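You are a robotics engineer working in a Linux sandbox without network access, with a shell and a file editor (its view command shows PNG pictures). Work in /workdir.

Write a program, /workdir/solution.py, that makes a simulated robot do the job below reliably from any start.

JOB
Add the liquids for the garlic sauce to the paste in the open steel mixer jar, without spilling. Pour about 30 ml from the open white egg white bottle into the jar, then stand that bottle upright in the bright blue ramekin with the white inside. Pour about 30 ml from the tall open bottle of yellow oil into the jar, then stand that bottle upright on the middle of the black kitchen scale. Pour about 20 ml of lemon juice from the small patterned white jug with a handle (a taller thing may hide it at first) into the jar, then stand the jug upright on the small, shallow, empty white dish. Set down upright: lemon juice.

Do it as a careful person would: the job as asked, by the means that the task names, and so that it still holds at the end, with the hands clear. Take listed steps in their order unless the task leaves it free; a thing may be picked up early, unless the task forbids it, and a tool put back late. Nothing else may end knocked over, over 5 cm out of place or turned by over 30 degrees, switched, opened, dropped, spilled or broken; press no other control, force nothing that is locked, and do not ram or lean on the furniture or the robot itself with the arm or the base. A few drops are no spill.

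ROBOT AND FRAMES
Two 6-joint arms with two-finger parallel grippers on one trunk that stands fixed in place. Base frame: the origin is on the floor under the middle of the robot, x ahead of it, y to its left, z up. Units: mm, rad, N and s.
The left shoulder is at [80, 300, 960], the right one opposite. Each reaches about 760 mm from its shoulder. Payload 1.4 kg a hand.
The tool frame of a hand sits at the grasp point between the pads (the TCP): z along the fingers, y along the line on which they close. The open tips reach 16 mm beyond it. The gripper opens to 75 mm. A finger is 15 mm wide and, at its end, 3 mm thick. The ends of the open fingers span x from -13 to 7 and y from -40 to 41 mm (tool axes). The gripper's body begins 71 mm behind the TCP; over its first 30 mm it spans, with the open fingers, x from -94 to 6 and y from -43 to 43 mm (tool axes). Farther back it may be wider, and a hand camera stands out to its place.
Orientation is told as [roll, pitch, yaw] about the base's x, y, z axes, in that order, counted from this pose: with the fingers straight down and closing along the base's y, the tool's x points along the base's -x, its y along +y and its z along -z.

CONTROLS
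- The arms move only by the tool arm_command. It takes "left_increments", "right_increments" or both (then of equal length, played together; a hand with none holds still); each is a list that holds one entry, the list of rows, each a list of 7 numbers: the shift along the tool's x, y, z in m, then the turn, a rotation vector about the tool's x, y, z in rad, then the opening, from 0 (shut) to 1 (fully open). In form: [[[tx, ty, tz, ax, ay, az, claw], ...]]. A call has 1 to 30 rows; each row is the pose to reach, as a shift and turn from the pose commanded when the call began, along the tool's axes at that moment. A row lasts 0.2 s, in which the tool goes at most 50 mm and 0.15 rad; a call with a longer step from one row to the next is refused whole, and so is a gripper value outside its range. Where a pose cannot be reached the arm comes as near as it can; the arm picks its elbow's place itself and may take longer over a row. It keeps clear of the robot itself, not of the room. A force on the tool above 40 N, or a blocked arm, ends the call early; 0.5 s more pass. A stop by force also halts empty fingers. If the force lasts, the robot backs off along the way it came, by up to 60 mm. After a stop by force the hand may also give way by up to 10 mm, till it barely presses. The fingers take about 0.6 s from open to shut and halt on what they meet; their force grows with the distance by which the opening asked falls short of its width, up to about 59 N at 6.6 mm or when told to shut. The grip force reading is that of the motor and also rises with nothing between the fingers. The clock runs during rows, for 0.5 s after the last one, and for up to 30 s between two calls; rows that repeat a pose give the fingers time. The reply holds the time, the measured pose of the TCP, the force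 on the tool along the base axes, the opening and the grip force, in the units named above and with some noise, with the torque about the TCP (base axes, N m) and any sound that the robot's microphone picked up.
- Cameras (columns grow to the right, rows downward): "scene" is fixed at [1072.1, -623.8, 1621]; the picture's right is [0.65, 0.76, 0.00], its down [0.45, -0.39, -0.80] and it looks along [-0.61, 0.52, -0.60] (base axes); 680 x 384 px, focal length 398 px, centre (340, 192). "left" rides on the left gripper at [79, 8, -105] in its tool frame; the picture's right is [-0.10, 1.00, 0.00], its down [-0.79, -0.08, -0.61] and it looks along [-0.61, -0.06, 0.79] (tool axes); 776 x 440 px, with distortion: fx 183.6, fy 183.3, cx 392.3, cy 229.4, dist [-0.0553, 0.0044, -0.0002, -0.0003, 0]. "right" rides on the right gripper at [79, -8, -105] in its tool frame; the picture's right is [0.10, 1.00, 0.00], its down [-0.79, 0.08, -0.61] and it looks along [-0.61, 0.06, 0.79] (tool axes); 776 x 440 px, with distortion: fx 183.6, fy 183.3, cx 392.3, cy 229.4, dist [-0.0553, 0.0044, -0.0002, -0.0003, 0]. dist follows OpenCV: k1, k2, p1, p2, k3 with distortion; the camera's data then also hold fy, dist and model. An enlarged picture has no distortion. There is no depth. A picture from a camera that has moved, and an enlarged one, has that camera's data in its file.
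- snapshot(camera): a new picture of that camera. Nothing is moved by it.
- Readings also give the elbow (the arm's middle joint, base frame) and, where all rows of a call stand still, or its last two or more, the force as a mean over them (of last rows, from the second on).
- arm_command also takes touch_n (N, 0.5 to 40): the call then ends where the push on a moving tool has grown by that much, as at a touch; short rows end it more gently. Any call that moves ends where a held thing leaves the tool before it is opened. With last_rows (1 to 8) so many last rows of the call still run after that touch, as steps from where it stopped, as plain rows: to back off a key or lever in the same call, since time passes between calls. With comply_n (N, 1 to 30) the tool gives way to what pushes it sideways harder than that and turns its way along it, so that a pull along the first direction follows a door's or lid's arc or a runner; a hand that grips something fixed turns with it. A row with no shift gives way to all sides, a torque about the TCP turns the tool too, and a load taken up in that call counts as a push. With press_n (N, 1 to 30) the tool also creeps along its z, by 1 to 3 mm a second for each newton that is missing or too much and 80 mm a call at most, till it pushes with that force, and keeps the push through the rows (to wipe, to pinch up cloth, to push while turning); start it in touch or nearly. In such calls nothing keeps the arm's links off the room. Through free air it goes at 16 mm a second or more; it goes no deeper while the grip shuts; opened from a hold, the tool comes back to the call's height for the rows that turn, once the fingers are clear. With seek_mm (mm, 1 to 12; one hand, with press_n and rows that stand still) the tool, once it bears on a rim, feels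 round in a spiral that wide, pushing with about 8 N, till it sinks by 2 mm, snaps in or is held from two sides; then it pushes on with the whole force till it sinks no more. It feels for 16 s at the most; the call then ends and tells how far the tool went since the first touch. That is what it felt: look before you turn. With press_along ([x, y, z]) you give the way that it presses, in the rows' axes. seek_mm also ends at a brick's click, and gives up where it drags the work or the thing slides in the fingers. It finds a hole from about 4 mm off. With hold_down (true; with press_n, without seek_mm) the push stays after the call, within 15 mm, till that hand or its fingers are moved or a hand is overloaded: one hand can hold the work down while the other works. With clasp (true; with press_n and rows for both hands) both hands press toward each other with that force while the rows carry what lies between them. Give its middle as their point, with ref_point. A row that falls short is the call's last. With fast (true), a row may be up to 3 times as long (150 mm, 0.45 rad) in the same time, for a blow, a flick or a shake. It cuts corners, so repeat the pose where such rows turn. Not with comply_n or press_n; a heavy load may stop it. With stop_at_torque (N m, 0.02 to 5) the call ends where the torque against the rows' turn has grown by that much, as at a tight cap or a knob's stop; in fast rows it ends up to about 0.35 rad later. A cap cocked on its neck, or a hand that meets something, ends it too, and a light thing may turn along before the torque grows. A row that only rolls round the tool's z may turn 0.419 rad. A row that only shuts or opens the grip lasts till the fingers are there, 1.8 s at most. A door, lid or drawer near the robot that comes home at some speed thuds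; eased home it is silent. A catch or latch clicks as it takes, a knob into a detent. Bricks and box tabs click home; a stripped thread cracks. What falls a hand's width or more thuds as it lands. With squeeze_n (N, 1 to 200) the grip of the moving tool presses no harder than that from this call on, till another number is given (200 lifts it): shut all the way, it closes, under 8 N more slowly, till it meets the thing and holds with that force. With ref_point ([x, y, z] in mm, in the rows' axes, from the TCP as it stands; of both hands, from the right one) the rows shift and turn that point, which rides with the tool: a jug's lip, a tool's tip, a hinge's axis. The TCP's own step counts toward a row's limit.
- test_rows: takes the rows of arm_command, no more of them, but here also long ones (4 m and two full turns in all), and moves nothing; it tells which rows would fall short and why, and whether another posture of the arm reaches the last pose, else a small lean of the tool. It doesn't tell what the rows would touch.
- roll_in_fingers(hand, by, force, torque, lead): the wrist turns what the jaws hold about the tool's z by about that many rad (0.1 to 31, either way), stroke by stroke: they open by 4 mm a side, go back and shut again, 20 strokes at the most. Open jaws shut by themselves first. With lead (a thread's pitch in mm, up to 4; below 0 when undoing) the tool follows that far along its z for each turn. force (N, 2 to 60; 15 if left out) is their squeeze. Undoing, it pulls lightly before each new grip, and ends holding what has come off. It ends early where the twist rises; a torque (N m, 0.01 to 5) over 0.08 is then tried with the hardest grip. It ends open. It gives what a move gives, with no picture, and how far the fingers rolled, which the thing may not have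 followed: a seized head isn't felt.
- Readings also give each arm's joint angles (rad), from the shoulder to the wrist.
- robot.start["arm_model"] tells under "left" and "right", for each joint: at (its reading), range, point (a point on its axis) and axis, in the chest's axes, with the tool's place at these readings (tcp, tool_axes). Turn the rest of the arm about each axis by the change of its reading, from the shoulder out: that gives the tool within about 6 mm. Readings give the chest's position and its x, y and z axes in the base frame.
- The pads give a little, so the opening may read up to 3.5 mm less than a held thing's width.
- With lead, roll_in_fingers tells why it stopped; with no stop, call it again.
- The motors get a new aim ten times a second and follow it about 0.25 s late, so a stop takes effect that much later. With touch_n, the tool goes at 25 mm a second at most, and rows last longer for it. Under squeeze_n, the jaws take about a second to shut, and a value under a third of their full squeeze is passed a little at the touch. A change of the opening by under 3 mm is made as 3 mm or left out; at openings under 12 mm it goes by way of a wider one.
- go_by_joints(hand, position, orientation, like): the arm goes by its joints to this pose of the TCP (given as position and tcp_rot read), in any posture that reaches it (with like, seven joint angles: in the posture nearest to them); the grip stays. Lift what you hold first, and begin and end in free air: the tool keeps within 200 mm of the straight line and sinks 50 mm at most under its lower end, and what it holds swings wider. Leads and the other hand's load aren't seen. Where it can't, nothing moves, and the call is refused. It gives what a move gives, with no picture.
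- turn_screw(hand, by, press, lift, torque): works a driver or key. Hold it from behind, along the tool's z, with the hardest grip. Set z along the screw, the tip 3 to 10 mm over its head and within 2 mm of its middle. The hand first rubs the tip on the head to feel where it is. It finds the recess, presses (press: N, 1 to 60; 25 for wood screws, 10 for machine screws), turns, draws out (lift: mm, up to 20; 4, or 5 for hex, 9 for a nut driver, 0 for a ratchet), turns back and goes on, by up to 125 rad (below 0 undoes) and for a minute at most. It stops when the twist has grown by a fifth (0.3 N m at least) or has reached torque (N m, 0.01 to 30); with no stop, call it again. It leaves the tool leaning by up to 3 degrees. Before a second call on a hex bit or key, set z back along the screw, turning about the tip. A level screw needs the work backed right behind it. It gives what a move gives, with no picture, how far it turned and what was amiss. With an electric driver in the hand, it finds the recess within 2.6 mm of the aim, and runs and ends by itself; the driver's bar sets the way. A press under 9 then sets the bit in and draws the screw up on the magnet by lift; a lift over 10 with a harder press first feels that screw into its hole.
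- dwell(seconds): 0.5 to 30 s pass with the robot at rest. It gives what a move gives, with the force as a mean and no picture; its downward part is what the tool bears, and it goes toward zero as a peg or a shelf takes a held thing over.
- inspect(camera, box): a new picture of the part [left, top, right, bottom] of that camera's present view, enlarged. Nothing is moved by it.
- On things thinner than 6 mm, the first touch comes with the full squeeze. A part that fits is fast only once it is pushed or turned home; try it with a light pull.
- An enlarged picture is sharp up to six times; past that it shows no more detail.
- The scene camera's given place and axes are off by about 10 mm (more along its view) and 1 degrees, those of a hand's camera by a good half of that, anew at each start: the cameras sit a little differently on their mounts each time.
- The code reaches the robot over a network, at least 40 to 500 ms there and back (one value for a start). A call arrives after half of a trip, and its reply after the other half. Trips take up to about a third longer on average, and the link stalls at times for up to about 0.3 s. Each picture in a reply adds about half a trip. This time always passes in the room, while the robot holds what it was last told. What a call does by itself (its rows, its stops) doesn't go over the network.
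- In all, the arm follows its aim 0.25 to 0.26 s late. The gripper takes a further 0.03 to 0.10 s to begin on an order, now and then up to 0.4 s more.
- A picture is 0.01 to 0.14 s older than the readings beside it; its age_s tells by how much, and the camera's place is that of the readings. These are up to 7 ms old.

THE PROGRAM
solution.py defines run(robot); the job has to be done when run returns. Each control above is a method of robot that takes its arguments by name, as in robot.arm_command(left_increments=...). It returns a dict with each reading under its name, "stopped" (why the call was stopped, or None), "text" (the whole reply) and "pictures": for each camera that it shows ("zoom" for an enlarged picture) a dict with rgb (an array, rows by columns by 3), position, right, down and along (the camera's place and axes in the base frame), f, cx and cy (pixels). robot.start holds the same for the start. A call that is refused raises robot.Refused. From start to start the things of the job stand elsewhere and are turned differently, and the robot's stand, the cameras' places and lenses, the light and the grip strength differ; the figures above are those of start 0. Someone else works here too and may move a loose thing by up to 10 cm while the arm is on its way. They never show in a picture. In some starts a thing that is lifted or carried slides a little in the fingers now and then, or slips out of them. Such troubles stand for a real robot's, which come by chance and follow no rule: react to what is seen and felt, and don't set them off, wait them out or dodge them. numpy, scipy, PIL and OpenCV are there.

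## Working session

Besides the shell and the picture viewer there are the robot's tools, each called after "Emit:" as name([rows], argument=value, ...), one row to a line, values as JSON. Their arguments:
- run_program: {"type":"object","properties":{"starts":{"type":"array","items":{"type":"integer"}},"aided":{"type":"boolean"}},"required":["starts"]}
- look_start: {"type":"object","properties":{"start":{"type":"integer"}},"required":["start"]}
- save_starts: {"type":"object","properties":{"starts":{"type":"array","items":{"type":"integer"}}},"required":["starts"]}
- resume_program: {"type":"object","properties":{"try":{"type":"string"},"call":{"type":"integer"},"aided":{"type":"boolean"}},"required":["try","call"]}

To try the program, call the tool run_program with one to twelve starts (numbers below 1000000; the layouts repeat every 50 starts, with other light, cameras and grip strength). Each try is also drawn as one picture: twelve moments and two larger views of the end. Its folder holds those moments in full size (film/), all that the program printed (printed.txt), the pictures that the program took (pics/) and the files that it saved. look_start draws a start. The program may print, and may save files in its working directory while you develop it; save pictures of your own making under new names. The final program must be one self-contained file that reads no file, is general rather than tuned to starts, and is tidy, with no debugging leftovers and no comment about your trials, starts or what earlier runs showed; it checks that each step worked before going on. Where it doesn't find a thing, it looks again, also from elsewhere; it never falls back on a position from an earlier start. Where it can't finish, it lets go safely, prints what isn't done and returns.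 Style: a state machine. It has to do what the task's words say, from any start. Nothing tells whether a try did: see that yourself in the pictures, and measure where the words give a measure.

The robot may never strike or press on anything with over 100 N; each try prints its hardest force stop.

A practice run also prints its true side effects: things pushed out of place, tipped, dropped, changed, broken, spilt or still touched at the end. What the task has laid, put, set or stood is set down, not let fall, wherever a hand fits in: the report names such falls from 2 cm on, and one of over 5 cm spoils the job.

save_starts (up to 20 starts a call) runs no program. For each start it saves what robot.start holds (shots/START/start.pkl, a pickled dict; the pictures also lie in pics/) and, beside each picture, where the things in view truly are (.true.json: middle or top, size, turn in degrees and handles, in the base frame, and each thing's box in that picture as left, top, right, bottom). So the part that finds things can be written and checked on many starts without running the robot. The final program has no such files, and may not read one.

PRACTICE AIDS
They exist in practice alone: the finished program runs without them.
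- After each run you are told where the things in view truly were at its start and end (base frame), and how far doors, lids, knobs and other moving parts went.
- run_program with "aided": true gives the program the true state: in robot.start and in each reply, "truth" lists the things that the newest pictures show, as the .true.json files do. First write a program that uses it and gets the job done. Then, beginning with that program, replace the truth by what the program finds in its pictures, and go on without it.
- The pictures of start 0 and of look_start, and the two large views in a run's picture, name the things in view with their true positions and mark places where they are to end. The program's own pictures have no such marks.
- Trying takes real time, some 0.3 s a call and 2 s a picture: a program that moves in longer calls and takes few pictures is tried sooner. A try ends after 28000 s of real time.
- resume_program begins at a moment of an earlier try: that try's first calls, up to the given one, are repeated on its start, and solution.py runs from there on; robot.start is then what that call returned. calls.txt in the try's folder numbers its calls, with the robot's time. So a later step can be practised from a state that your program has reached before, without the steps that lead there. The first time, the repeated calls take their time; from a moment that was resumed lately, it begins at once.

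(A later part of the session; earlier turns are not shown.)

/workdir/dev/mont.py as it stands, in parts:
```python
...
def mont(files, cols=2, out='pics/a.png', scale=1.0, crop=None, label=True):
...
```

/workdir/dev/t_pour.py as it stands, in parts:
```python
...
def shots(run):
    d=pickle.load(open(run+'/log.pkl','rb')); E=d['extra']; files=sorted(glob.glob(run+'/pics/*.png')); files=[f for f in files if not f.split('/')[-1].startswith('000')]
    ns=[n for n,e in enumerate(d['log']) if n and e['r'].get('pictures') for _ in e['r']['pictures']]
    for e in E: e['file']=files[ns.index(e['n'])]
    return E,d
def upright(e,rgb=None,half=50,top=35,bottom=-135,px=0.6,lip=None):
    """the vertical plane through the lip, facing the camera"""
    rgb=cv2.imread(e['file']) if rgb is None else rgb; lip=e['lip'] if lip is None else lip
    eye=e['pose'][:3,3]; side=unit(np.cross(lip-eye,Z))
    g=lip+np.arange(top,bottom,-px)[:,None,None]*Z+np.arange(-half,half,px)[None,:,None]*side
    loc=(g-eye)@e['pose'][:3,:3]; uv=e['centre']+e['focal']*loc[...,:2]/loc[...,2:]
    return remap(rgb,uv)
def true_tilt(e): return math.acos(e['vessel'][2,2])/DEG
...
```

```bash
cd /workdir && cat src/60_plan.py src/80_job.py
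```

```text
# ---------------------------------------------------------------- planning

AMPLE = 35.0


@dataclass
class Vessel:
    """How a vessel is gripped and poured, and where it ends. Angles are in degrees."""

    label: str
    goal: str
    weight: float       # roughly, in N
    grips: tuple        # height of the grip and dip of the fingers, the best first
    ahead: float        # how far its axis stands beyond the grasp point
    lip: tuple          # radius and height of its rim
    lead: float         # how far the lip goes past the jar's middle
    asides: tuple       # angles between the fingers and the way it tips, the best first
    dry_tilt: float     # up to here nothing runs out
    steepest: float


VESSELS = {
    'egg': Vessel('egg white bottle', 'ramekin', 1.8, ((76, 20), (82, 15), (72, 25), (70, 31), (70, 38)), 3,
                  (13, 138), -12, (70, 60, 80, 50, 90), 52, 96),
    'oil': Vessel('oil bottle', 'scale', 2.6, ((92, 16), (88, 23), (98, 10), (80, 31), (72, 39)), 0,
                  (12, 218), -12, (80, 70, 90, 60), 60, 96),
    'jug': Vessel('lemon juice jug', 'dish', 1.5, ((65, 23), (64, 28), (67, 20), (64, 35), (64, 43)), 5,
                  (23, 80), 6, (45, 53, 61, 69, 77, 85), 44, 86),
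}
# Where a vessel's foot rests on each of the goals, in the goal's frame.
SEATS = {'ramekin': (0, 0, 6), 'scale': (15, 0, 18), 'dish': (0, 0, 6)}


def raised(T, height):
    return shift(0, 0, height) @ T


def drawn_back(T, distance):
    return T @ shift(0, 0, -distance)


def inward(arm, T):
    return unit((arm_base(arm.hand) - T[:3, 3]) * [1, 1, 0])


def lift_off(arm, T):
    return [raised(T, 10), shift(35 * Z + 10 * inward(arm, T)) @ T]


class Space:
    """Tells how much room an arm has, with a given thing in its hand, among the things and the other arm."""

    def __init__(self, rig, arm, but=(), held=None, in_hand=None, opening=FULL_OPENING, also=()):
        self.arm, self.held, self.in_hand, self.opening = arm, held, in_hand, opening
        stands = [arm_base(hand) + circle(55, z) for hand in SIDE for z in range(-100, 51, 15)]
        parts = [part for thing in rig.world.others(held, *but) for part in thing.parts()]
        self.obstacles = cKDTree(np.vstack([*stands, *parts, *rig.other(arm).parts(), *also]))
        self.hand = np.vstack(hand_parts(arm.hand, opening))
        self.load = apply(in_hand, np.vstack(held.shape.parts)[::2]) if held else np.zeros((0, 3))

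    def distance(self, points):
        return self.obstacles.query(points, distance_upper_bound=AMPLE + 45)[0].min(-1)

    def room(self, poses):
        """The least gap at each pose, up to AMPLE; below 0 where the arm can't take the pose."""
        q, spare = self.arm.joints(poses)
        if spare.min() < -0.03:
            return np.minimum(spare * 100, -1)
        links = self.arm.calibration.chain(self.arm.hand, q)[1]
        forearm = np.linspace(links[:, 1], links[:, 2], 8, axis=1)
        hand = apply(poses, self.hand)
        gaps = [self.distance(np.concatenate([hand, apply(poses, self.load)], 1)), hand[..., 2].min(1) - COUNTER + 12,
                self.distance(np.concatenate([forearm, links[:, 3:]], 1)) - 38, 16 + spare * 200]
        return np.minimum(np.min(gaps, 0), AMPLE)

    def room_along(self, poses):
        return self.room(densely(poses)).min()

    def route(self, start, goal):
        """The poses to go through: straight if there is room, else rising and drawing in on the way."""
        def aside(T, rise, draw):
            return shift(Z * max(0, rise - T[2, 3]) + draw * inward(self.arm, T)) @ T

        ends = self.room(np.array([start, goal]))
        options = [] if self.held else [[start, *self.arm.swing_to(self.arm.joints(goal)[0])]]
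        for rise in 0, *np.arange(min(start[2, 3], goal[2, 3]) + 50, 1330, 50):
            for draw_start, draw_goal in (0, 0), (90, 0), (0, 90), (90, 90):
                options.append([start, aside(start, rise, 0), aside(start, rise, draw_start),
                                aside(goal, rise, draw_goal), aside(goal, rise, 0), goal])
                options.append([start, aside(start, rise, draw_start), aside(goal, rise, draw_goal), goal])
        options.sort(key=lambda poses: np.linalg.norm(np.diff(np.array(poses)[:, :3, 3], axis=0), axis=1).sum())
        best = -np.inf, None
        for poses in options:
            path = densely(poses)
            apart = [np.linalg.norm(path[:, :3, 3] - T[:3, 3], axis=1) for T in (start, goal)]
            wanted = np.minimum(np.minimum(*(room - 3 + 0.08 * far for room, far in zip(ends, apart))), 25)
            room = self.room(path)
            if (room >= wanted).all() and room.min() > 0:
                return poses[1:]
            best = max(best, (room.min() + 0.1 * (room - wanted).min(), poses), key=lambda pair: pair[0])
        return best[1][1:] if best[0] > 9 else None


class Pour:
    """One way to tip a held vessel over the jar: toward a bearing, over the place of its rim that lies at spin."""

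    def __init__(self, space, jar, bearing, spin, nearer, gap):
        self.space, self.jar, self.vessel = space, jar, VESSELS[space.held.name]
        self.bearing, self.spin, self.nearer, self.gap = bearing, spin, nearer, gap
        self.lip = polar(self.vessel.lip[0], spin, self.vessel.lip[1])

    def tools(self, tilts):
        """The tool's poses at these tilts: the lip comes over the jar before anything can run, as low as clears its rim."""
        space, rim, tilts = self.space, self.jar.pose[:3, 3] + Z * self.jar.shape.height, np.asarray(tilts, float)
        short = self.nearer + 130 * np.maximum(1 - tilts / self.vessel.dry_tilt, 0)
        lip = rim + polar(self.vessel.lead, self.bearing) + short[:, None] * inward(space.arm, self.jar.pose)
        axes = rot(Z, self.bearing) @ rot(Y, tilts * DEG) @ rot(Z, -self.spin)
        T = pose(axes, lip - axes @ self.lip) @ inv(space.in_hand)
        points = apply(T, np.vstack([space.hand, space.load])) - rim
        beyond = np.clip(np.hypot(points[..., 0], points[..., 1]) - self.jar.shape.radius - 18, 0, 70)
        T[:, 2, 3] += (self.gap - points[..., 2] - beyond).max(1)
        return T

    def tool(self, tilt):
        return self.tools([tilt])[0]

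    def stream_gap(self, hand):
        """How far the falling liquid passes from a tree of points on the hand."""
        fall = np.arange(0, 120, 3.0)[:, None]
        axes = rot(Y, np.linspace(self.vessel.steepest - 24, self.vessel.steepest - 6, 3) * DEG) @ rot(Z, -self.spin)
        stream = np.vstack([throw * np.sqrt(fall) * X - fall * Z for throw in (0, 2.5)]) @ axes + self.lip
        return hand.query(apply(self.space.in_hand, stream.reshape(-1, 3)))[0].min()

    def parts(self, tilt):
        """Points on the arm and the vessel at this tilt."""
        arm, T = self.space.arm, self.tool(tilt)
        vessel = [apply(T @ self.space.in_hand, part) for part in self.space.held.shape.parts]
        return arm.calibration.arm_parts(arm.hand, arm.joints(T)[0], 60) + vessel

    def lip_at(self, T):
        return apply(T @ self.space.in_hand, self.lip)


def looking_from(arm, eye, target):
    """The tool's pose at which its camera is at eye and has the target in the clear, under the fingers."""
    sight = unit(target - eye)
    axes = heading(azimuth(sight), math.asin(-sight[2]) + 3 * DEG)
    return pose(axes, eye - axes @ arm.calibration.mount[arm.hand][:3, 3])


def watching_pose(rig, arm, pour):
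    """Where the free hand sees most of the stream without being in the way."""
    tilts = np.linspace(0, pour.vessel.steepest, 4)
    tilts = np.insert(tilts, 3, pour.vessel.steepest - 14)
    space = Space(rig, arm, also=[part for tilt in tilts for part in pour.parts(tilt)])
    stream = pour.lip_at(pour.tool(tilts[3])) - np.arange(12, 130, 8)[:, None] * Z
    in_the_way = cKDTree(np.vstack(pour.parts(tilts[3]) + [part for thing in rig.world.others(pour.space.held) for part in thing.parts()]))
    homeward = azimuth(arm_base(arm.hand) - stream[0])
    best = -np.inf, None
    for swing, rise, distance in itertools.product(np.arange(-50, 51, 10) * DEG, np.array([18, 26, 34]) * DEG, (300, 360, 420)):
        eye = stream[5] + distance * polar(math.cos(rise), homeward + swing, math.sin(rise))
        T = looking_from(arm, eye, stream[5])
        sight_lines = stream[:, None] + unit(eye - stream)[:, None] * np.arange(8, 260, 6)[:, None]
        seen = (in_the_way.query(sight_lines, distance_upper_bound=9)[0].min(1) > 8).mean()
        best = max(best, (space.room(T[None])[0] + 30 * seen - 0.02 * distance - 4 * abs(swing), T), key=lambda pair: pair[0])
    return best[1]


def handle_bearing(thing):
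    return azimuth(-thing.pose[:3, 0])


def best_pour(space, jar):
    """The best way to pour and its merit."""
    vessel, hand = VESSELS[space.held.name], space.arm.hand
    tilts = np.r_[0, vessel.dry_tilt / 2, np.linspace(vessel.dry_tilt, vessel.steepest, 5)]
    fingers = cKDTree(np.vstack(hand_parts(hand, space.opening, 4)))
    ahead = azimuth(inv(space.in_hand)[:3, 2])
    outward = azimuth(jar.pose[:3, 3] - arm_base(hand))
    options = []
    for side, aside in itertools.product((1, -1), vessel.asides):
        spin = ahead + side * aside * DEG
        if not space.held.shape.tubes or abs(wrap(spin - math.pi)) > 50 * DEG:
            wetting = 0.6 * max(0, 18 - Pour(space, jar, 0, spin, 0, 0).stream_gap(fingers)) + 0.2 * abs(aside - vessel.asides[0])
            for swing, nearer, gap in itertools.product(np.arange(-45, 46, 15) * DEG, (0, 15, 26, 36), (20, 15, 45)):
                cost = wetting + 4 * abs(swing) + 2 * (side * SIDE[hand] > 0) + 0.003 * nearer ** 2 + 0.2 * max(gap - 20, 0)
                options.append((cost, Pour(space, jar, outward + side * (math.pi / 2 + swing), spin, nearer, gap)))
    best = -np.inf, None
    for cost, pour in sorted(options, key=lambda option: option[0]):
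        if 20 - cost > best[0] and space.arm.joints(pour.tool(vessel.dry_tilt))[1] > 0:
            room = space.room(pour.tools(tilts)).min()
            best = max(best, (min(room, 20) - cost - 30 * (room < 8), pour), key=lambda pair: pair[0])
    return best


def seat_of(goal):
    return apply(goal.pose, SEATS[goal.name])


def best_placing(rig, arm, thing, in_hand, goal):
    """The best pose of the vessel on its goal and its merit."""
    carrying = Space(rig, arm, (goal,), thing, in_hand, 60)
    leaving = Space(rig, arm, (thing, goal))
    seat = seat_of(goal)
    outward = azimuth(seat - arm_base(arm.hand))
    best = -np.inf, None
    for swing in sorted(np.arange(-80, 81, 10) * DEG, key=abs):
        if AMPLE - 8 * abs(swing) > best[0]:
            stand = pose(rot(Z, outward + swing - azimuth(inv(in_hand)[:3, 2])), seat)
            T = stand @ inv(in_hand)
            room = min(carrying.room_along([raised(T, 80), T]), leaving.room_along([T, drawn_back(T, 65)]))
            best = max(best, (room - 8 * abs(swing), stand), key=lambda pair: pair[0])
    return best


def pushed_handle(thing, bearing):
    """The jug's pose once open fingers have come in along a bearing, and the cost of their meeting its handle."""
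    off = wrap(handle_bearing(thing) - bearing)
    if not thing.shape.tubes or abs(off) < 52 * DEG or abs(off) > 160 * DEG:
        return thing.pose, 0.0
    push = abs(off) - 52 * DEG
    return thing.pose @ pose(rot(Z, -np.sign(off) * push)), 4 + 9 * push if abs(off) < 125 * DEG else 60.0


def grasps(rig, arm, thing):
    """The best grip for the whole errand with a vessel, as (merit, bearing, height, dip)."""
    vessel, things = VESSELS[thing.name], rig.world.things
    space = Space(rig, arm, (thing,))
    outward = azimuth(thing.pose[:3, 3] - arm_base(arm.hand))
    options = []
    for rank, (height, dip) in enumerate(vessel.grips):
        for swing in np.arange(-70, 71, 7) * DEG:
            T = grip_pose(thing, outward + swing, height, dip)
            gripped, cost = pushed_handle(thing, outward + swing)
            room = min(space.room_along([drawn_back(T, 85), T, *lift_off(arm, T)]), 24)
            options.append((room - cost - 6 * abs(swing) - 30 * (room < 6), rank, (outward + swing, height, dip), inv(T) @ gripped))
    best = -np.inf, 0.0, 0.0, 0.0
    for rank in range(len(vessel.grips)):
        merit, _, grip, in_hand = max((option for option in options if option[1] == rank), key=lambda option: option[0])
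        if merit - rank > best[0]:
            opening = 2 * thing.shape.radius_at(grip[1])
            pouring = best_pour(Space(rig, arm, (), thing, in_hand, opening), things['jar'])[0]
            placing = best_placing(rig, arm, thing, in_hand, things[vessel.goal])[0]
            best = max(best, (merit - rank + pouring - 20 + min(placing - 20, 0), *grip))
    return best


def grip_pose(thing, bearing, height, dip):
    return pose(heading(bearing, dip * DEG), thing.pose[:3, 3] + polar(-VESSELS[thing.name].ahead, bearing, height))


# ---------------------------------------------------------------- the job

# The postures from which either hand looks over the counter.
RISEN = (-0.04, -0.14, 1.51, 1.39, 1.56, -0.04)
LOOKOUTS = [(-0.28, -0.04, 1.12, 1.43, 1.28, -0.40), (0.28, -0.59, 2.05, 0.37, 1.59, -1.48), (0.61, 0.33, 0.58, 1.45, 2.13, 0.49)]
SEARCH_ORDER = ('jar', 'oil', 'egg', 'ramekin', 'scale', 'dish', 'jug')


class Failed(Exception):
    """The job can't go on."""


def surroundings(middle, radius, height):
    return middle + np.vstack([circle(radius, z, radius) for z in (0, height)])


class Job:
    """A state machine: each state is a method that returns the next one."""

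    def __init__(self, robot):
        self.rig = Rig(robot)
        self.world, self.things = self.rig.world, self.rig.world.things
        self.to_pour, self.to_place = list(VESSELS), list(VESSELS)
        self.arm = self.thing = self.vessel = None
        self.first_view = self.rig.view(robot.start['pictures']['scene'], 'scene')
        self.note = self.world.note

    def run(self):
        state = self.survey
        while state:
            self.note('STATE', state.__name__, self.rig.time)
            state = state()

    # ------------------------------------------------------------ looking

    def hand_views(self, arm):
        wide = self.rig.picture(arm.hand)
        self.world.calibration.take_bearings(wide)
        worktop = WORKTOP[12:-12:6, ::6].reshape(-1, 3)
        ahead = worktop[np.abs(worktop[:, 1] - 130 * SIDE[arm.hand]) < 190]
        middle = np.median(wide.pixels(ahead[wide.shows(ahead)]), 0)
        middle = np.clip(middle, [190, 108], wide.size - [191, 109])
        return [wide, self.rig.enlarged(wide, middle + [[-190, -108], [190, 108]])]

    def scene_view(self, middle, radius):
        self.first_view.pose = self.world.calibration.camera(self.first_view)
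        return self.rig.enlarged(self.first_view, self.first_view.pixels(surroundings(middle, radius, 150)))

    def survey(self):
        arms, calibration = self.rig.arms.values(), self.world.calibration
        self.rig.move_all({arm: [raised(arm.tool, max(0, 990 - arm.tool[2, 3])), forward(arm.hand, RISEN)] for arm in arms})
        calibration.take_bearings(self.first_view)
        views = [self.first_view]
        for k, place in enumerate(LOOKOUTS):
            self.rig.move_all({arm: arm.swing_to(place) for arm in arms})
            views += [view for arm in arms for view in self.hand_views(arm)]
            if k == 0:
                views += [self.scene_view(np.array([560, y, COUNTER]), 170) for y in (230, 0, -230)]
        self.rig.move_all({arm: arm.swing_to(LOOKOUTS[0]) for arm in arms})
        calibration.adjust(views, [])
        for name in SEARCH_ORDER:
            if self.world.find(self.things[name], views, blur=2 if len(self.world.others()) < 3 else 1):
                calibration.adjust(views, self.world.others())
        for thing in self.world.others():
            self.world.refine(thing, views)
        calibration.adjust(views, self.world.others())
        self.first_view.kept.clear()
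        return self.choose

    def sight(self, thing, view=None):
        """Take a standing thing's place from the working hand's camera; False if it is not there."""
        match = self.world.spot(thing, view or self.rig.picture(self.arm.hand))
        self.note('sight', thing.name, match.score, match.seen, difference(match.pose, thing.pose) / [1, 1, 1, DEG, DEG, DEG])
        if match.score < 0.4:
            return False
        thing.pose = pose(rot(Z, azimuth(match.pose[:3, 0])), match.pose[:3, 3])
        return True

    def sight_held(self, view):
        """Take the held vessel's pose in the fingers from that hand's camera."""
        match = self.world.spot(self.thing, view, IN_FINGERS, 14)
        self.note('held', match.score, match.seen, difference(match.pose, self.thing.pose) / [1, 1, 1, DEG, DEG, DEG], self.arm.weight, self.arm.width)
        if match.score < 0.4:
            return False
        self.thing.pose, self.arm.in_hand = match.pose, inv(self.arm.tool) @ match.pose
        return True

    # ------------------------------------------------------------ moving

    def space(self, *but):
        arm = self.arm
        return Space(self.rig, arm, but, arm.held, arm.in_hand, arm.width)

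    def travel(self, arm, goal, space=None):
        route = (space or Space(self.rig, arm, (), arm.held, arm.in_hand, arm.width)).route(arm.tool, goal)
        if route is None:
            raise Failed('no free way for the %s hand' % arm.hand)
        self.rig.move(arm, route, STEADY if arm.held else BRISK)

    # ------------------------------------------------------------ states

    def choose(self):
        if not self.to_place:
            return self.withdraw
        self.thing, self.vessel = self.things[self.to_place[0]], VESSELS[self.to_place[0]]
        middle = self.thing.pose[:3, 3] + self.things[self.vessel.goal].pose[:3, 3]
        self.arm = self.rig.arms['left' if middle[1] > 0 else 'right']
        return self.approach

    def approach(self):
        merit, *self.grip = grasps(self.rig, self.arm, self.thing)
        self.note('grip', merit, self.grip[0] / DEG, *self.grip[1:])
        self.travel(self.arm, drawn_back(grip_pose(self.thing, *self.grip), 85))
        if not self.sight(self.thing):
            raise Failed('not there')
        return self.reach_in

    def reach_in(self):
        rig, arm, thing = self.rig, self.arm, self.thing
        T = grip_pose(thing, *self.grip)
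        rig.settle(arm, drawn_back(T, 60), 3)
        rig.move(arm, [T], SLOW)
        thing.pose = pushed_handle(thing, self.grip[0])[0]
        self.sight(thing)
        rig.settle(arm, grip_pose(thing, *self.grip))
        return self.close

    def close(self):
        rig, arm, thing = self.rig, self.arm, self.thing
        rig.grip(arm, 0)
        arm.held, arm.in_hand = thing, inv(arm.tool) @ thing.pose
        arm.in_hand[1, 3] = 0
        rig.move(arm, lift_off(arm, arm.tool), SLOW, self.vessel.weight)
        self.sight_held(rig.picture(arm.hand))
        return self.carry_to_jar if thing.name in self.to_pour else self.carry_to_goal

    def carry_to_jar(self):
        rig, arm, watcher = self.rig, self.arm, self.rig.other(self.arm)
        merit, self.way = best_pour(self.space(), self.things['jar'])
        self.note('pour', merit, self.way.bearing / DEG, self.way.nearer, self.way.gap, 'aside', wrap(self.way.spin - azimuth(inv(arm.in_hand)[:3, 2])) / DEG)
        self.travel(watcher, watching_pose(rig, watcher, self.way))
        self.travel(arm, self.way.tool(0))
        view = rig.picture(arm.hand)
        self.sight_held(view)
        self.sight(self.things['jar'], view)
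        return self.pour

    def pour(self):
        return self.carry_to_goal

    def carry_to_goal(self):
        rig, arm, thing, goal = self.rig, self.arm, self.thing, self.things[self.vessel.goal]
        merit, stand = best_placing(rig, arm, thing, arm.in_hand, goal)
        self.travel(arm, raised(stand, goal.shape.height + 14) @ inv(arm.in_hand))
        view = rig.picture(arm.hand)
        self.sight_held(view)
        if not self.sight(goal, view):
            raise Failed('goal not there')
        self.stand = pose(stand[:3, :3], seat_of(goal))
        return self.set_down

    def set_down(self):
        rig, arm, goal = self.rig, self.arm, self.things[self.vessel.goal]
        T = self.stand @ inv(arm.in_hand)
        rig.settle(arm, raised(T, goal.shape.height + 4))
        rig.move(arm, [raised(T, 6)], SLOW)
        rig.settle(arm, raised(T, 6))
        self.note('over', difference(arm.tool, T) / [1, 1, 1, DEG, DEG, DEG])
        rig.move(arm, [T], SLOW)
        self.note('at', difference(arm.tool, T) / [1, 1, 1, DEG, DEG, DEG])
        arm.bias *= 0
        rig.move(arm, [raised(T, -3)], SLOW, 0.0)
        self.note('down', difference(arm.tool, T) / [1, 1, 1, DEG, DEG, DEG], arm.bias / DEG)
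        return self.release

    def release(self):
        rig, arm = self.rig, self.arm
        arm.held, arm.bias = None, np.zeros(6)
        rig.grip(arm, FULL_OPENING)
        self.thing.pose = self.stand
        rig.move(arm, [drawn_back(arm.tool, 70)], STEADY)
        self.sight(self.thing)
        self.to_place.remove(self.thing.name)
        return self.choose

    def withdraw(self):
        for arm in self.rig.arms.values():
            self.travel(arm, self.world.calibration.tool(arm.hand, LOOKOUTS[0]))


def run(robot):
    Job(robot).run()
```

```bash
cd /workdir && cat dev/build.py dev/harness.py dev/expt.py dev/t_pour.py dev/t_plan.py dev/t_log.py dev/util.py dev/mont.py solution.py
```

```text
import glob,sys
src=''.join(open(f).read() for f in sorted(glob.glob('/workdir/src/*.py'))).rstrip()+'\n'
open('/workdir/dev/sol.py','w').write(src)
if len(sys.argv)>1: open('/workdir/solution.py','w').write(src)
"""Development wrapper: logs every call, prints notes, compares with the truth."""
import sys, time, pickle, traceback
import sol
from sol import *
from util import true_pose, NAMES
np.set_printoptions(precision=1, suppress=True, linewidth=200)
def fmt(w):
    if isinstance(w,(float,np.floating)): return f'{w:.2f}'
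    if isinstance(w,list): return '['+' '.join(map(fmt,w))+']'
    return str(w)
class Logged:
    def __init__(s,robot):
        s.robot=robot; s.start=robot.start; s.log=[]; s.truth={}; s.Refused=robot.Refused; s.n=0; s.keep('start',{},robot.start)
    def keep(s,name,kw,r):
        for t in r.get('truth') or []: s.truth[t['name']]=t
        s.log.append(dict(name=name,kw=kw,r={k:(v if k!='pictures' else {c:{a:b for a,b in p.items() if a!='rgb'} for c,p in v.items()}) for k,v in r.items() if k!='text'}))
    def __getattr__(s,name):
        def call(**kw):
            r=getattr(s.robot,name)(**kw); s.n+=1; s.keep(name,kw,r)
            if r.get('stopped'): print(s.n,'   STOPPED',r['stopped'])
            for k in r:
                if 'out of reach' in k or 'short' in k: print(s.n,'   ',k,r[k])
            return r
        return call
def note_to(L):
    def note(*w): print(f'{L.n:3d}',' '.join(map(fmt,w)),flush=True)
    return note
def compare(job,L):
    known=[t for t in job.world.others() if NAMES.get(t.name) in L.truth]
    if not known: return
    E=np.array([difference(t.pose,true_pose(L.truth,t.name)) for t in known]); m=np.median(E[:,:2],0)
    print('   vs truth: shift',m,' '.join(f'{t.name}{e[:2]-m}'+(f'{e[5]/DEG:.0f}d' if t.shape.turnable else '') for t,e in zip(known,E)),'missing',[t.name for t in job.things.values() if t.pose is None])
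def main(robot,cls):
    out=sys.stdout; sys.stdout=open('notes.txt','w',1); L=Logged(robot); t0=time.time(); World.note=staticmethod(note_to(L))
    job=cls(L); job.L=L
    try: job.run()
    except Exception as e: traceback.print_exc(file=sys.stdout); print('ERROR',repr(e)[:200],file=out)
    pickle.dump(dict(log=L.log,errors=job.world.calibration.errors,extra=getattr(job,'extra',None)),open('log.pkl','wb'))
    import resource; print('sim',job.rig.time,'real',round(time.time()-t0),'MB',resource.getrusage(0).ru_maxrss//1024,file=out); sys.stdout=out
"""Pour experiments with weighing (development only)."""
from harness import *
import os
START=int(os.getcwd().split('start')[-1]) if 'start' in os.getcwd() else 0
class Expt(Job):
    which='egg'; cycles=1
    def survey(self):
        n=super().survey(); compare(self,self.L); self.extra=[]; self.weighings=0
        VESSELS['egg'].goal=VESSELS['jug'].goal='scale'
        self.to_place=[self.which]; self.to_pour=[]
        if self.which=='jug': VESSELS['oil'].goal='dish'; self.to_place=['oil','jug']
        return n
    def choose(self):
        n=super().choose(); self.arm=self.rig.arms['right']; return n
    def release(self):
        rig,arm=self.rig,self.arm
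        super().release()
        if self.thing.name!=self.which: return self.choose
        sc=self.things['scale']; d=apply(sc.pose,[-85,0,18]); self.travel(arm,looking_from(arm,d+[-175,0,130],d+[0,0,45]))
        wide=rig.picture(arm.hand); sc=self.things['scale']
        pts=apply(sc.pose,block((-102,-68),(-36,36),(18,18.1)))
        v=rig.enlarged(wide,wide.pixels(pts))
        g=np.stack(np.meshgrid(np.arange(-66,-106,-.5),np.arange(38,-38,-.5),[18],indexing='ij'),-1)[:,:,0]
        im=remap(v.rgb,v.pixels(apply(sc.pose,g)))
        cv2.imwrite(f'w{self.weighings}.png',im[...,::-1]); self.weighings+=1
        if self.weighings>self.cycles: return None
        self.to_place=[self.which]; self.to_pour=[self.which]
        self.things['scale'].pose=raised(sc.pose,-30); 
        merit,*self.grip=grasps(rig,arm,self.thing); self.travel(arm,drawn_back(grip_pose(self.thing,*self.grip),85)); self.sight(self.thing)
        sc.pose=raised(sc.pose,30)
        return self.reach_in
    def start_watch(self):
        rig,arm,way=self.rig,self.arm,self.way; self.to_pour.remove(self.thing.name)
        self.tilt=self.vessel.dry_tilt
        rig.move(arm,way.tools(np.linspace(0,self.tilt,5)))
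        self.sight_held(rig.picture(arm.hand))
        self.wide=rig.picture(rig.other(arm).hand)
        lip=way.lip_at(way.tool(self.vessel.steepest-14))
        self.box=self.wide.pixels(lip+np.vstack([circle(50,25),circle(50,-130)]))
    def shot(self):
        v=self.rig.enlarged(self.wide,self.box)
        self.extra.append(dict(n=self.L.n,cycle=self.weighings,tilt=self.tilt,t=self.rig.time,vessel=self.thing.pose.copy(),lip=self.way.lip_at(self.arm.tool),bearing=self.way.bearing,pose=v.pose,focal=v.focal,centre=v.centre,jar=self.things['jar'].pose.copy(),weight=self.arm.weight,q=self.arm.q))
        return v
    def tip(self,tilt,pace=SLOW):
        self.rig.move(self.arm,self.way.tools(np.linspace(self.tilt,tilt,4)[1:]),pace); self.tilt=tilt
    def end_watch(self):
        self.tip(self.tilt-12,STEADY); self.shot(); self.tip(self.vessel.dry_tilt,STEADY); self.shot()
        self.sight_held(self.rig.picture(self.arm.hand)); self.tip(0,STEADY)
        return self.carry_to_goal
from util import *
import sys
def shots(run):
    d=pickle.load(open(run+'/log.pkl','rb')); E=d['extra']; files=sorted(glob.glob(run+'/pics/*.png')); files=[f for f in files if not f.split('/')[-1].startswith('000')]
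    ns=[n for n,e in enumerate(d['log']) if n and e['r'].get('pictures') for _ in e['r']['pictures']]
    for e in E: e['file']=files[ns.index(e['n'])]
    return E,d
def upright(e,rgb=None,half=50,top=35,bottom=-135,px=0.6,lip=None):
    """the vertical plane through the lip, facing the camera"""
    rgb=cv2.imread(e['file']) if rgb is None else rgb; lip=e['lip'] if lip is None else lip
    eye=e['pose'][:3,3]; side=unit(np.cross(lip-eye,Z))
    g=lip+np.arange(top,bottom,-px)[:,None,None]*Z+np.arange(-half,half,px)[None,:,None]*side
    loc=(g-eye)@e['pose'][:3,:3]; uv=e['centre']+e['focal']*loc[...,:2]/loc[...,2:]
    return remap(rgb,uv)
def true_tilt(e): return math.acos(e['vessel'][2,2])/DEG
if __name__=='__main__':
    E,d=shots(sys.argv[1]); sel=E[eval('slice(%s)'%sys.argv[2])]
    ims=[]
    for e in sel:
        im=upright(e,px=float(sys.argv[4]) if len(sys.argv)>4 else 0.7).copy(); cv2.putText(im,f"{true_tilt(e):.1f}",(2,12),0,0.45,(0,255,255),1); ims.append(im)
    mont(ims,int(sys.argv[3])); print(len(E),cv2.imread(E[0]['file']).shape)
from util import *
import sys
class Fake:
    def __init__(s,start): s.start=start
def rig_of(n):
    s,tr=load_shot(n); g=Rig(Fake(s))
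    for k,th in g.world.things.items():
        if NAMES[k] in tr: th.pose=true_pose(tr,k)
    for h,a in g.arms.items(): a.q=np.array(LOOKOUTS[0])
    return g
if __name__=='__main__':
  for n in eval(sys.argv[1]):
    g=rig_of(n); T=g.world.things
    if any(t.pose is None for t in T.values()): print(n,'incomplete',[t.name for t in T.values() if t.pose is None]); continue
    line=[]
    for k,v in VESSELS.items():
        t0=time.time(); a=g.arms['left' if k=='egg' else 'right']; w=g.other(a); th=T[k]
        m,b,h,d=grasps(g,a,th); G=grip_pose(th,b,h,d); gp,cost=pushed_handle(th,b); ih=inv(G)@gp; op=2*th.shape.radius_at(h)
        room=Space(g,a,(th,)).room_along([drawn_back(G,85),G,*lift_off(a,G)]); r=[Space(g,a).route(a.tool,drawn_back(G,85))]
        a.q=a.joints(lift_off(a,G)[1])[0]; out=azimuth(th.pose[:3,3]-arm_base(a.hand)); th.pose=a.tool@ih
        sp=Space(g,a,(),th,ih,op); pm,p=best_pour(sp,T['jar']); lm,st=best_placing(g,a,th,ih,T[v.goal])
        if p is None: line.append(k+' NO POUR'); continue
        W=watching_pose(g,w,p); r.append(Space(g,w).route(w.tool,W)); w.q=w.joints(W)[0]; sp=Space(g,a,(),th,ih,op)
        P=p.tools([0,v.steepest-14]); r+=[sp.route(a.tool,P[0]),sp.route(P[0],raised(st@inv(ih),70))]
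        gap=p.stream_gap(cKDTree(np.vstack(hand_parts(a.hand,op,4))))
        line.append(f"{k} sw{(b-out)/DEG:.0f} d{d} r{room:.0f} a{wrap(p.spin-azimuth(inv(ih)[:3,2]))/DEG:.0f} n{p.nearer} g{p.gap} s{gap:.0f} pm{pm:.0f} lm{lm:.0f}"+''.join(f' NO{i}' for i,x in enumerate(r) if x is None)+f' {time.time()-t0:.0f}s')
        th.pose=st; a.q=a.joints(drawn_back(st@inv(ih),70))[0]
    print(n,' | '.join(line),flush=True)
from util import *
import sys
L=pickle.load(open(sys.argv[1]+'/log.pkl','rb'))['log']; h=sys.argv[2]
cmd=forward(h,joint_angles(L[0]['r'],h))
for n,e in enumerate(L):
    k=h+'_increments'
    if k in e['kw']:
        r=np.array(e['kw'][k][0]); cmd=cmd@pose(turn(r[-1,3:6]),r[-1,:3]*1000); q=joint_angles(e['r'],h)
        print(n,len(r),round(r[-1,6],2),e['r']['t'],(inverse(h,cmd)[0]-q)/DEG,difference(cmd,forward(h,q))/[1,1,1,DEG,DEG,DEG],e['r'][h+'_ft_force'])
from sol import *
from data import *
from mont import mont
import time
np.set_printoptions(precision=2, suppress=True, linewidth=170)
NAMES={'egg':'egg white bottle','oil':'oil bottle','jug':'lemon juice jug','jar':'steel mixer jar','ramekin':'ramekin','dish':'dip dish','scale':'kitchen scale'}
def true_pose(truth,k):
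    t=truth[NAMES[k]]; c=np.array(t['centre'],float); yaw=math.radians(t['yaw']); c[2]=t['foot_top_z'][0]
    if k=='jar': c-=polar(16.,yaw)
    if k=='jug': c-=polar(15.,yaw); yaw+=math.pi
    if k=='scale': yaw+=math.pi/2
    return pose(rot(Z,yaw),c)
def draw(view,items,scale=1,crop=None,step=2.5):
    im=view.rgb[...,::-1].copy()
    if crop is not None: x0,y0,x1,y1=crop; im=im[y0:y1,x0:x1]
    else: x0=y0=0
    im=cv2.resize(im,None,fx=scale,fy=scale,interpolation=cv2.INTER_CUBIC)
    for shape,T,*col in items:
        rows=shape.edges(apply(inv(T),view.eye),step); uv=view.pixels(apply(T,rows[:,:3]))
        for p in (uv-[x0,y0]+0.5)*scale-0.5:
            if np.abs(p).max()<5000: cv2.circle(im,tuple(np.round(p*4).astype(int)),4,col[0] if col else (0,0,255),-1,cv2.LINE_AA,2)
    return im
def closeup(view,shape,T,size=420,step=3,extra=()):
    rows=shape.edges(apply(inv(T),view.eye),3); uv=view.pixels(apply(T,rows[:,:3]))
    c=(uv.min(0)+uv.max(0))/2; r=(uv.max(0)-uv.min(0)).max()*0.58+3
    x0,y0=np.maximum(c-r,0).astype(int); x1,y1=np.minimum(c+r,view.size).astype(int)
    if x1<=x0+2 or y1<=y0+2: return np.zeros((size,size,3),np.uint8)
    im=draw(view,[(shape,T),*extra],size/(2*r+1),(x0,y0,x1,y1),step)
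    return im if view.camera=='scene' else im[::-1,::-1].copy()
import sys, glob, numpy as np, cv2
def mont(files, cols=2, out='pics/a.png', scale=1.0, crop=None, label=True):
    ims=[cv2.imread(f) if isinstance(f,str) else f for f in files]
    if crop: ims=[i[crop[1]:crop[3],crop[0]:crop[2]] for i in ims]
    if scale!=1: ims=[cv2.resize(i,None,fx=scale,fy=scale,interpolation=cv2.INTER_AREA if scale<1 else cv2.INTER_CUBIC) for i in ims]
    H=max(i.shape[0] for i in ims); W=max(i.shape[1] for i in ims)
    rows=(len(ims)+cols-1)//cols
    M=np.zeros((rows*H,cols*W,3),np.uint8)
    for k,i in enumerate(ims):
        y,x=k//cols*H,k%cols*W
        M[y:y+i.shape[0],x:x+i.shape[1]]=i
        if label and isinstance(files[k],str): cv2.putText(M,files[k].split('/')[-1][:-4][:9],(x+2,y+12),0,0.4,(0,255,255),1)
    cv2.imwrite(out,M)
if __name__=='__main__':
    run=sorted(glob.glob(f'runs/{sys.argv[1]}*'))[-1]
    ids=[]
    for a in sys.argv[2].split(','):
        if '-' in a:
            p=a.split('-'); ids+=range(int(p[0]),int(p[1])+1,int(p[2]) if len(p)>2 else 1)
        else: ids.append(int(a))
    files=[f for i in ids for f in sorted(glob.glob(f'{run}/pics/{i:03d}_*.png'))]
    mont(files,int(sys.argv[3]) if len(sys.argv)>3 else 2,scale=float(sys.argv[4]) if len(sys.argv)>4 else 1,crop=eval(sys.argv[5]) if len(sys.argv)>5 else None)
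import sys; sys.path.insert(0,'/workdir/dev')
from expt import *
class Dev(Expt):
    which={1:'egg',7:'oil',0:'jug',9:'jug'}[START]
    def pour(self):
        self.start_watch()
        tilts={'egg':[62,66,70,73,76,78,80,82,84],'oil':[72,78,80,82,83,84,85,86,87],'jug':[48,52,56,60,64,68,72]}[self.which]
        for t in tilts:
            self.tip(t); self.shot(); self.shot()
        for _ in range(4):
            self.rig.take(self.rig.robot.dwell(seconds=1.0),[]); self.shot()
        return self.end_watch()
def run(robot): main(robot,Dev)
```

```bash
cd /workdir && ls runs/ | tail -12 && cat runs/019_start1/notes.txt && cd dev && python3 - <<'E'
from t_pour import *
ims=[]
for r,idx in (('019_start1',[6,11,15,17]),('019_start7',[8,15,17,19]),('019_start9',[4,9,11,13])):
    E,d=shots('../runs/'+r)
    print(r,[(round(true_tilt(e),1),round(e['t'],1)) for e in E])
    for i in idx: ims.append(cv2.imread(E[i]['file'])[::-1,::-1])
mont(ims,4,out='../pics/a.png',scale=0.5)
E
```

```text
017_start0
017_start13
017_start22
017_start9
018_start0
018_start13
018_start24
018_start9
019_start0
019_start1
019_start7
019_start9
  0 STATE survey 0.00
 20 find jar 3.48 [0.65 0.23 0.25 0.64 0.59 0.60 0.62 0.68 0.50 0.66 0.68 0.64 0.60 0.56 0.67 0.44]
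 20 find oil 2.22 [0.44 0.31 0.19 0.47 0.62 0.57 0.55 0.33 0.42 0.52 0.61 0.50 0.55 0.62]
 20 find egg 1.78 [0.25 0.55 0.66 0.45 0.60 0.58 0.53 0.64]
 20 find ramekin 2.40 [0.29 0.65 0.79 0.34 0.43 0.56 0.49 0.73 0.76 0.63 0.70 0.41]
 20 find scale 2.85 [0.85 0.71 0.79 0.96 0.97 0.82 0.98 0.95]
 20 find dish 3.58 [0.64 0.70 0.74 0.76 0.80 0.70 0.74 0.74 0.72]
 20 find jug 1.95 [0.51 0.53 0.69 0.69 0.60 0.59 0.70 0.51 0.63]
   vs truth: shift [6.6 1.7] egg[-0.5  3. ] oil[0. 0.] jug[ 0.4 -1.2]-0d jar[0.1 0.3]-1d ramekin[0.4 1.3] dish[-0.7 -0. ] scale[-0.2 -1.4]0d missing []
 20 STATE choose 17.10
 20 STATE approach 17.10
 20 grip 24.00 51.18 76 20
 22 sight egg 0.59 1.00 [ 0.8 -0.6  6.5 -0.1  0.  -0. ]
 22 STATE reach_in 50.70
 25 sight egg 0.59 0.94 [ 0.3 -1.3 -1.3 -0.   0.4 -0. ]
 28 STATE close 57.10
 31 held 0.67 0.85 [ 0.7 -0.2  0.7 -0.2 -0.2 -0. ] 2.23 53.90
 31 STATE carry_to_goal 61.10
 33 held 0.58 0.84 [ 0.1  0.5 -0.   0.2 -0.  -0. ] 2.42 53.90
 33 sight scale 0.98 0.36 [-0.2 -2.4  1.3 -0.5 -0.1 -0.4]
 33 STATE set_down 67.00
 36 over [-0.3  1.   4.7  0.2  0.3  0.2]
 37 at [ 0.2  0.3  1.5 -0.  -0.2 -0.1]
 38 down [ 0.3 -0.5 -0.1 -0.1 -0.6 -0.2] [ 0.   0.3 -0.1  0.4 -0.2 -0.1]
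 38 STATE release 72.70
 41 sight egg 0.56 0.88 [ 3.8 -0.3  0.7 -0.2 -0.2 -0. ]
 46 sight egg 0.58 0.99 [ 0.4  1.3  0.3 -0.3 -0.2 -0. ]
 46 STATE reach_in 80.30
 49 sight egg 0.60 0.74 [-1.3 -1.5 -0.6 -0.2  0.2  0. ]
 50 STATE close 85.50
 53 held 0.64 0.85 [-1.8 -0.3 -1.1 -0.3  1.  -0. ] 2.26 53.60
 53 STATE carry_to_jar 89.20
 53 pour 18.53 121.14 0 20 aside 70.00
 56 held 0.64 0.86 [-0.4 -0.7 -0.1 -0.4  0.2 -0. ] 2.02 53.60
 56 sight jar 0.62 0.48 [ 0.9  1.1  2.7  0.  -0.3 -2.1]
 56 STATE pour 96.20
 58 held 0.65 0.86 [ 0.5  0.6 -0.   0.6 -0.6 -0. ] 1.70 53.60
 99 held 0.65 0.86 [ 0.1  0.1  0.   0.1 -0.1 -0. ] 0.98 53.60
100 STATE carry_to_goal 125.00
102 held 0.63 0.85 [ 0.1  0.4 -0.1  0.1  0.1 -0. ] 1.71 53.60
102 sight scale 0.98 0.35 [-0.4 -0.9 -0.6 -0.3 -0.  -0.1]
102 STATE set_down 129.20
104 over [-0.4  0.3  7.1  0.1 -0.2  0. ]
105 at [ 0.4 -1.9  1.3 -0.3 -0.1 -0.4]
106 down [ 1.1 -0.7  1.2 -0.3 -0.6 -0.1] [-0.   0.3  0.2  0.2 -0.2  0.1]
106 STATE release 133.70
109 sight egg 0.63 0.83 [ 3.8 -2.1  1.4 -0.3 -0.2  0. ]
019_start1 [(61.9, 101.4), (61.9, 101.4), (66.0, 103.2), (66.0, 103.2), (70.3, 104.5), (70.3, 104.5), (73.0, 106.0), (73.0, 106.0), (75.6, 107.4), (75.6, 107.4), (78.4, 108.4), (78.4, 108.4), (79.9, 109.4), (79.9, 109.4), (81.9, 110.4), (81.9, 110.4), (84.2, 111.4), (84.2, 111.4), (84.2, 113.2), (84.2, 114.8), (84.2, 116.5), (84.2, 118.2), (72.4, 119.9), (51.9, 121.8)]
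019_start7 [(72.5, 103.9), (72.5, 103.9), (78.5, 106.0), (78.5, 106.0), (80.7, 107.4), (80.7, 107.4), (82.9, 108.9), (82.9, 108.9), (83.6, 110.2), (83.6, 110.2), (84.5, 111.5), (84.5, 111.5), (85.8, 112.9), (85.8, 112.9), (86.6, 114.2), (86.6, 114.2), (87.7, 115.5), (87.7, 115.5), (87.7, 117.5), (87.7, 119.4), (87.7, 121.3), (87.7, 123.2), (75.8, 125.1), (60.6, 126.9)]
019_start9 [(48.6, 140.8), (48.6, 140.8), (53.2, 142.4), (53.2, 142.4), (57.1, 144.0), (57.1, 144.0), (61.4, 145.6), (61.4, 145.6), (64.8, 147.2), (64.8, 147.2), (68.7, 148.8), (68.7, 148.8), (73.1, 150.4), (73.1, 150.4), (73.1, 152.4), (73.1, 154.2), (73.1, 156.1), (73.1, 157.9), (61.2, 159.7), (45.0, 161.7)]
```

View /workdir/pics/a.png

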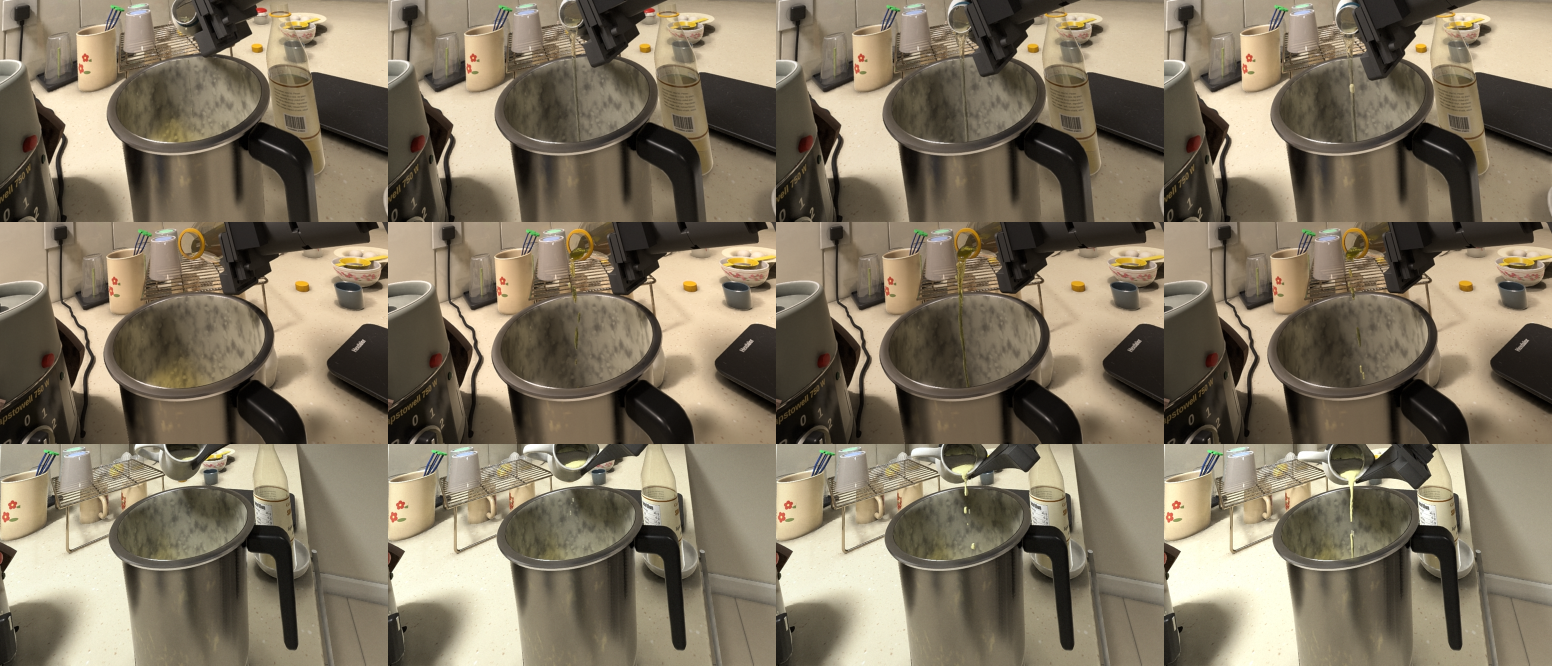

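```bash
cd /workdir/dev && python3 - <<'E'
from t_pour import *
ims=[]
for r,idx in (('019_start1',range(6,22)),('019_start7',range(10,22)),('019_start9',range(8,16))):
    E,d=shots('../runs/'+r)
    for i in idx:
        e=E[i]; im=upright(e,half=18,top=12,bottom=-130,px=0.36).copy(); cv2.putText(im,f"{true_tilt(e):.1f}",(2,12),0,0.45,(0,255,255),1); ims.append(im)
mont(ims,18,out='../pics/a.png')
E
```

```text
(no output)
```

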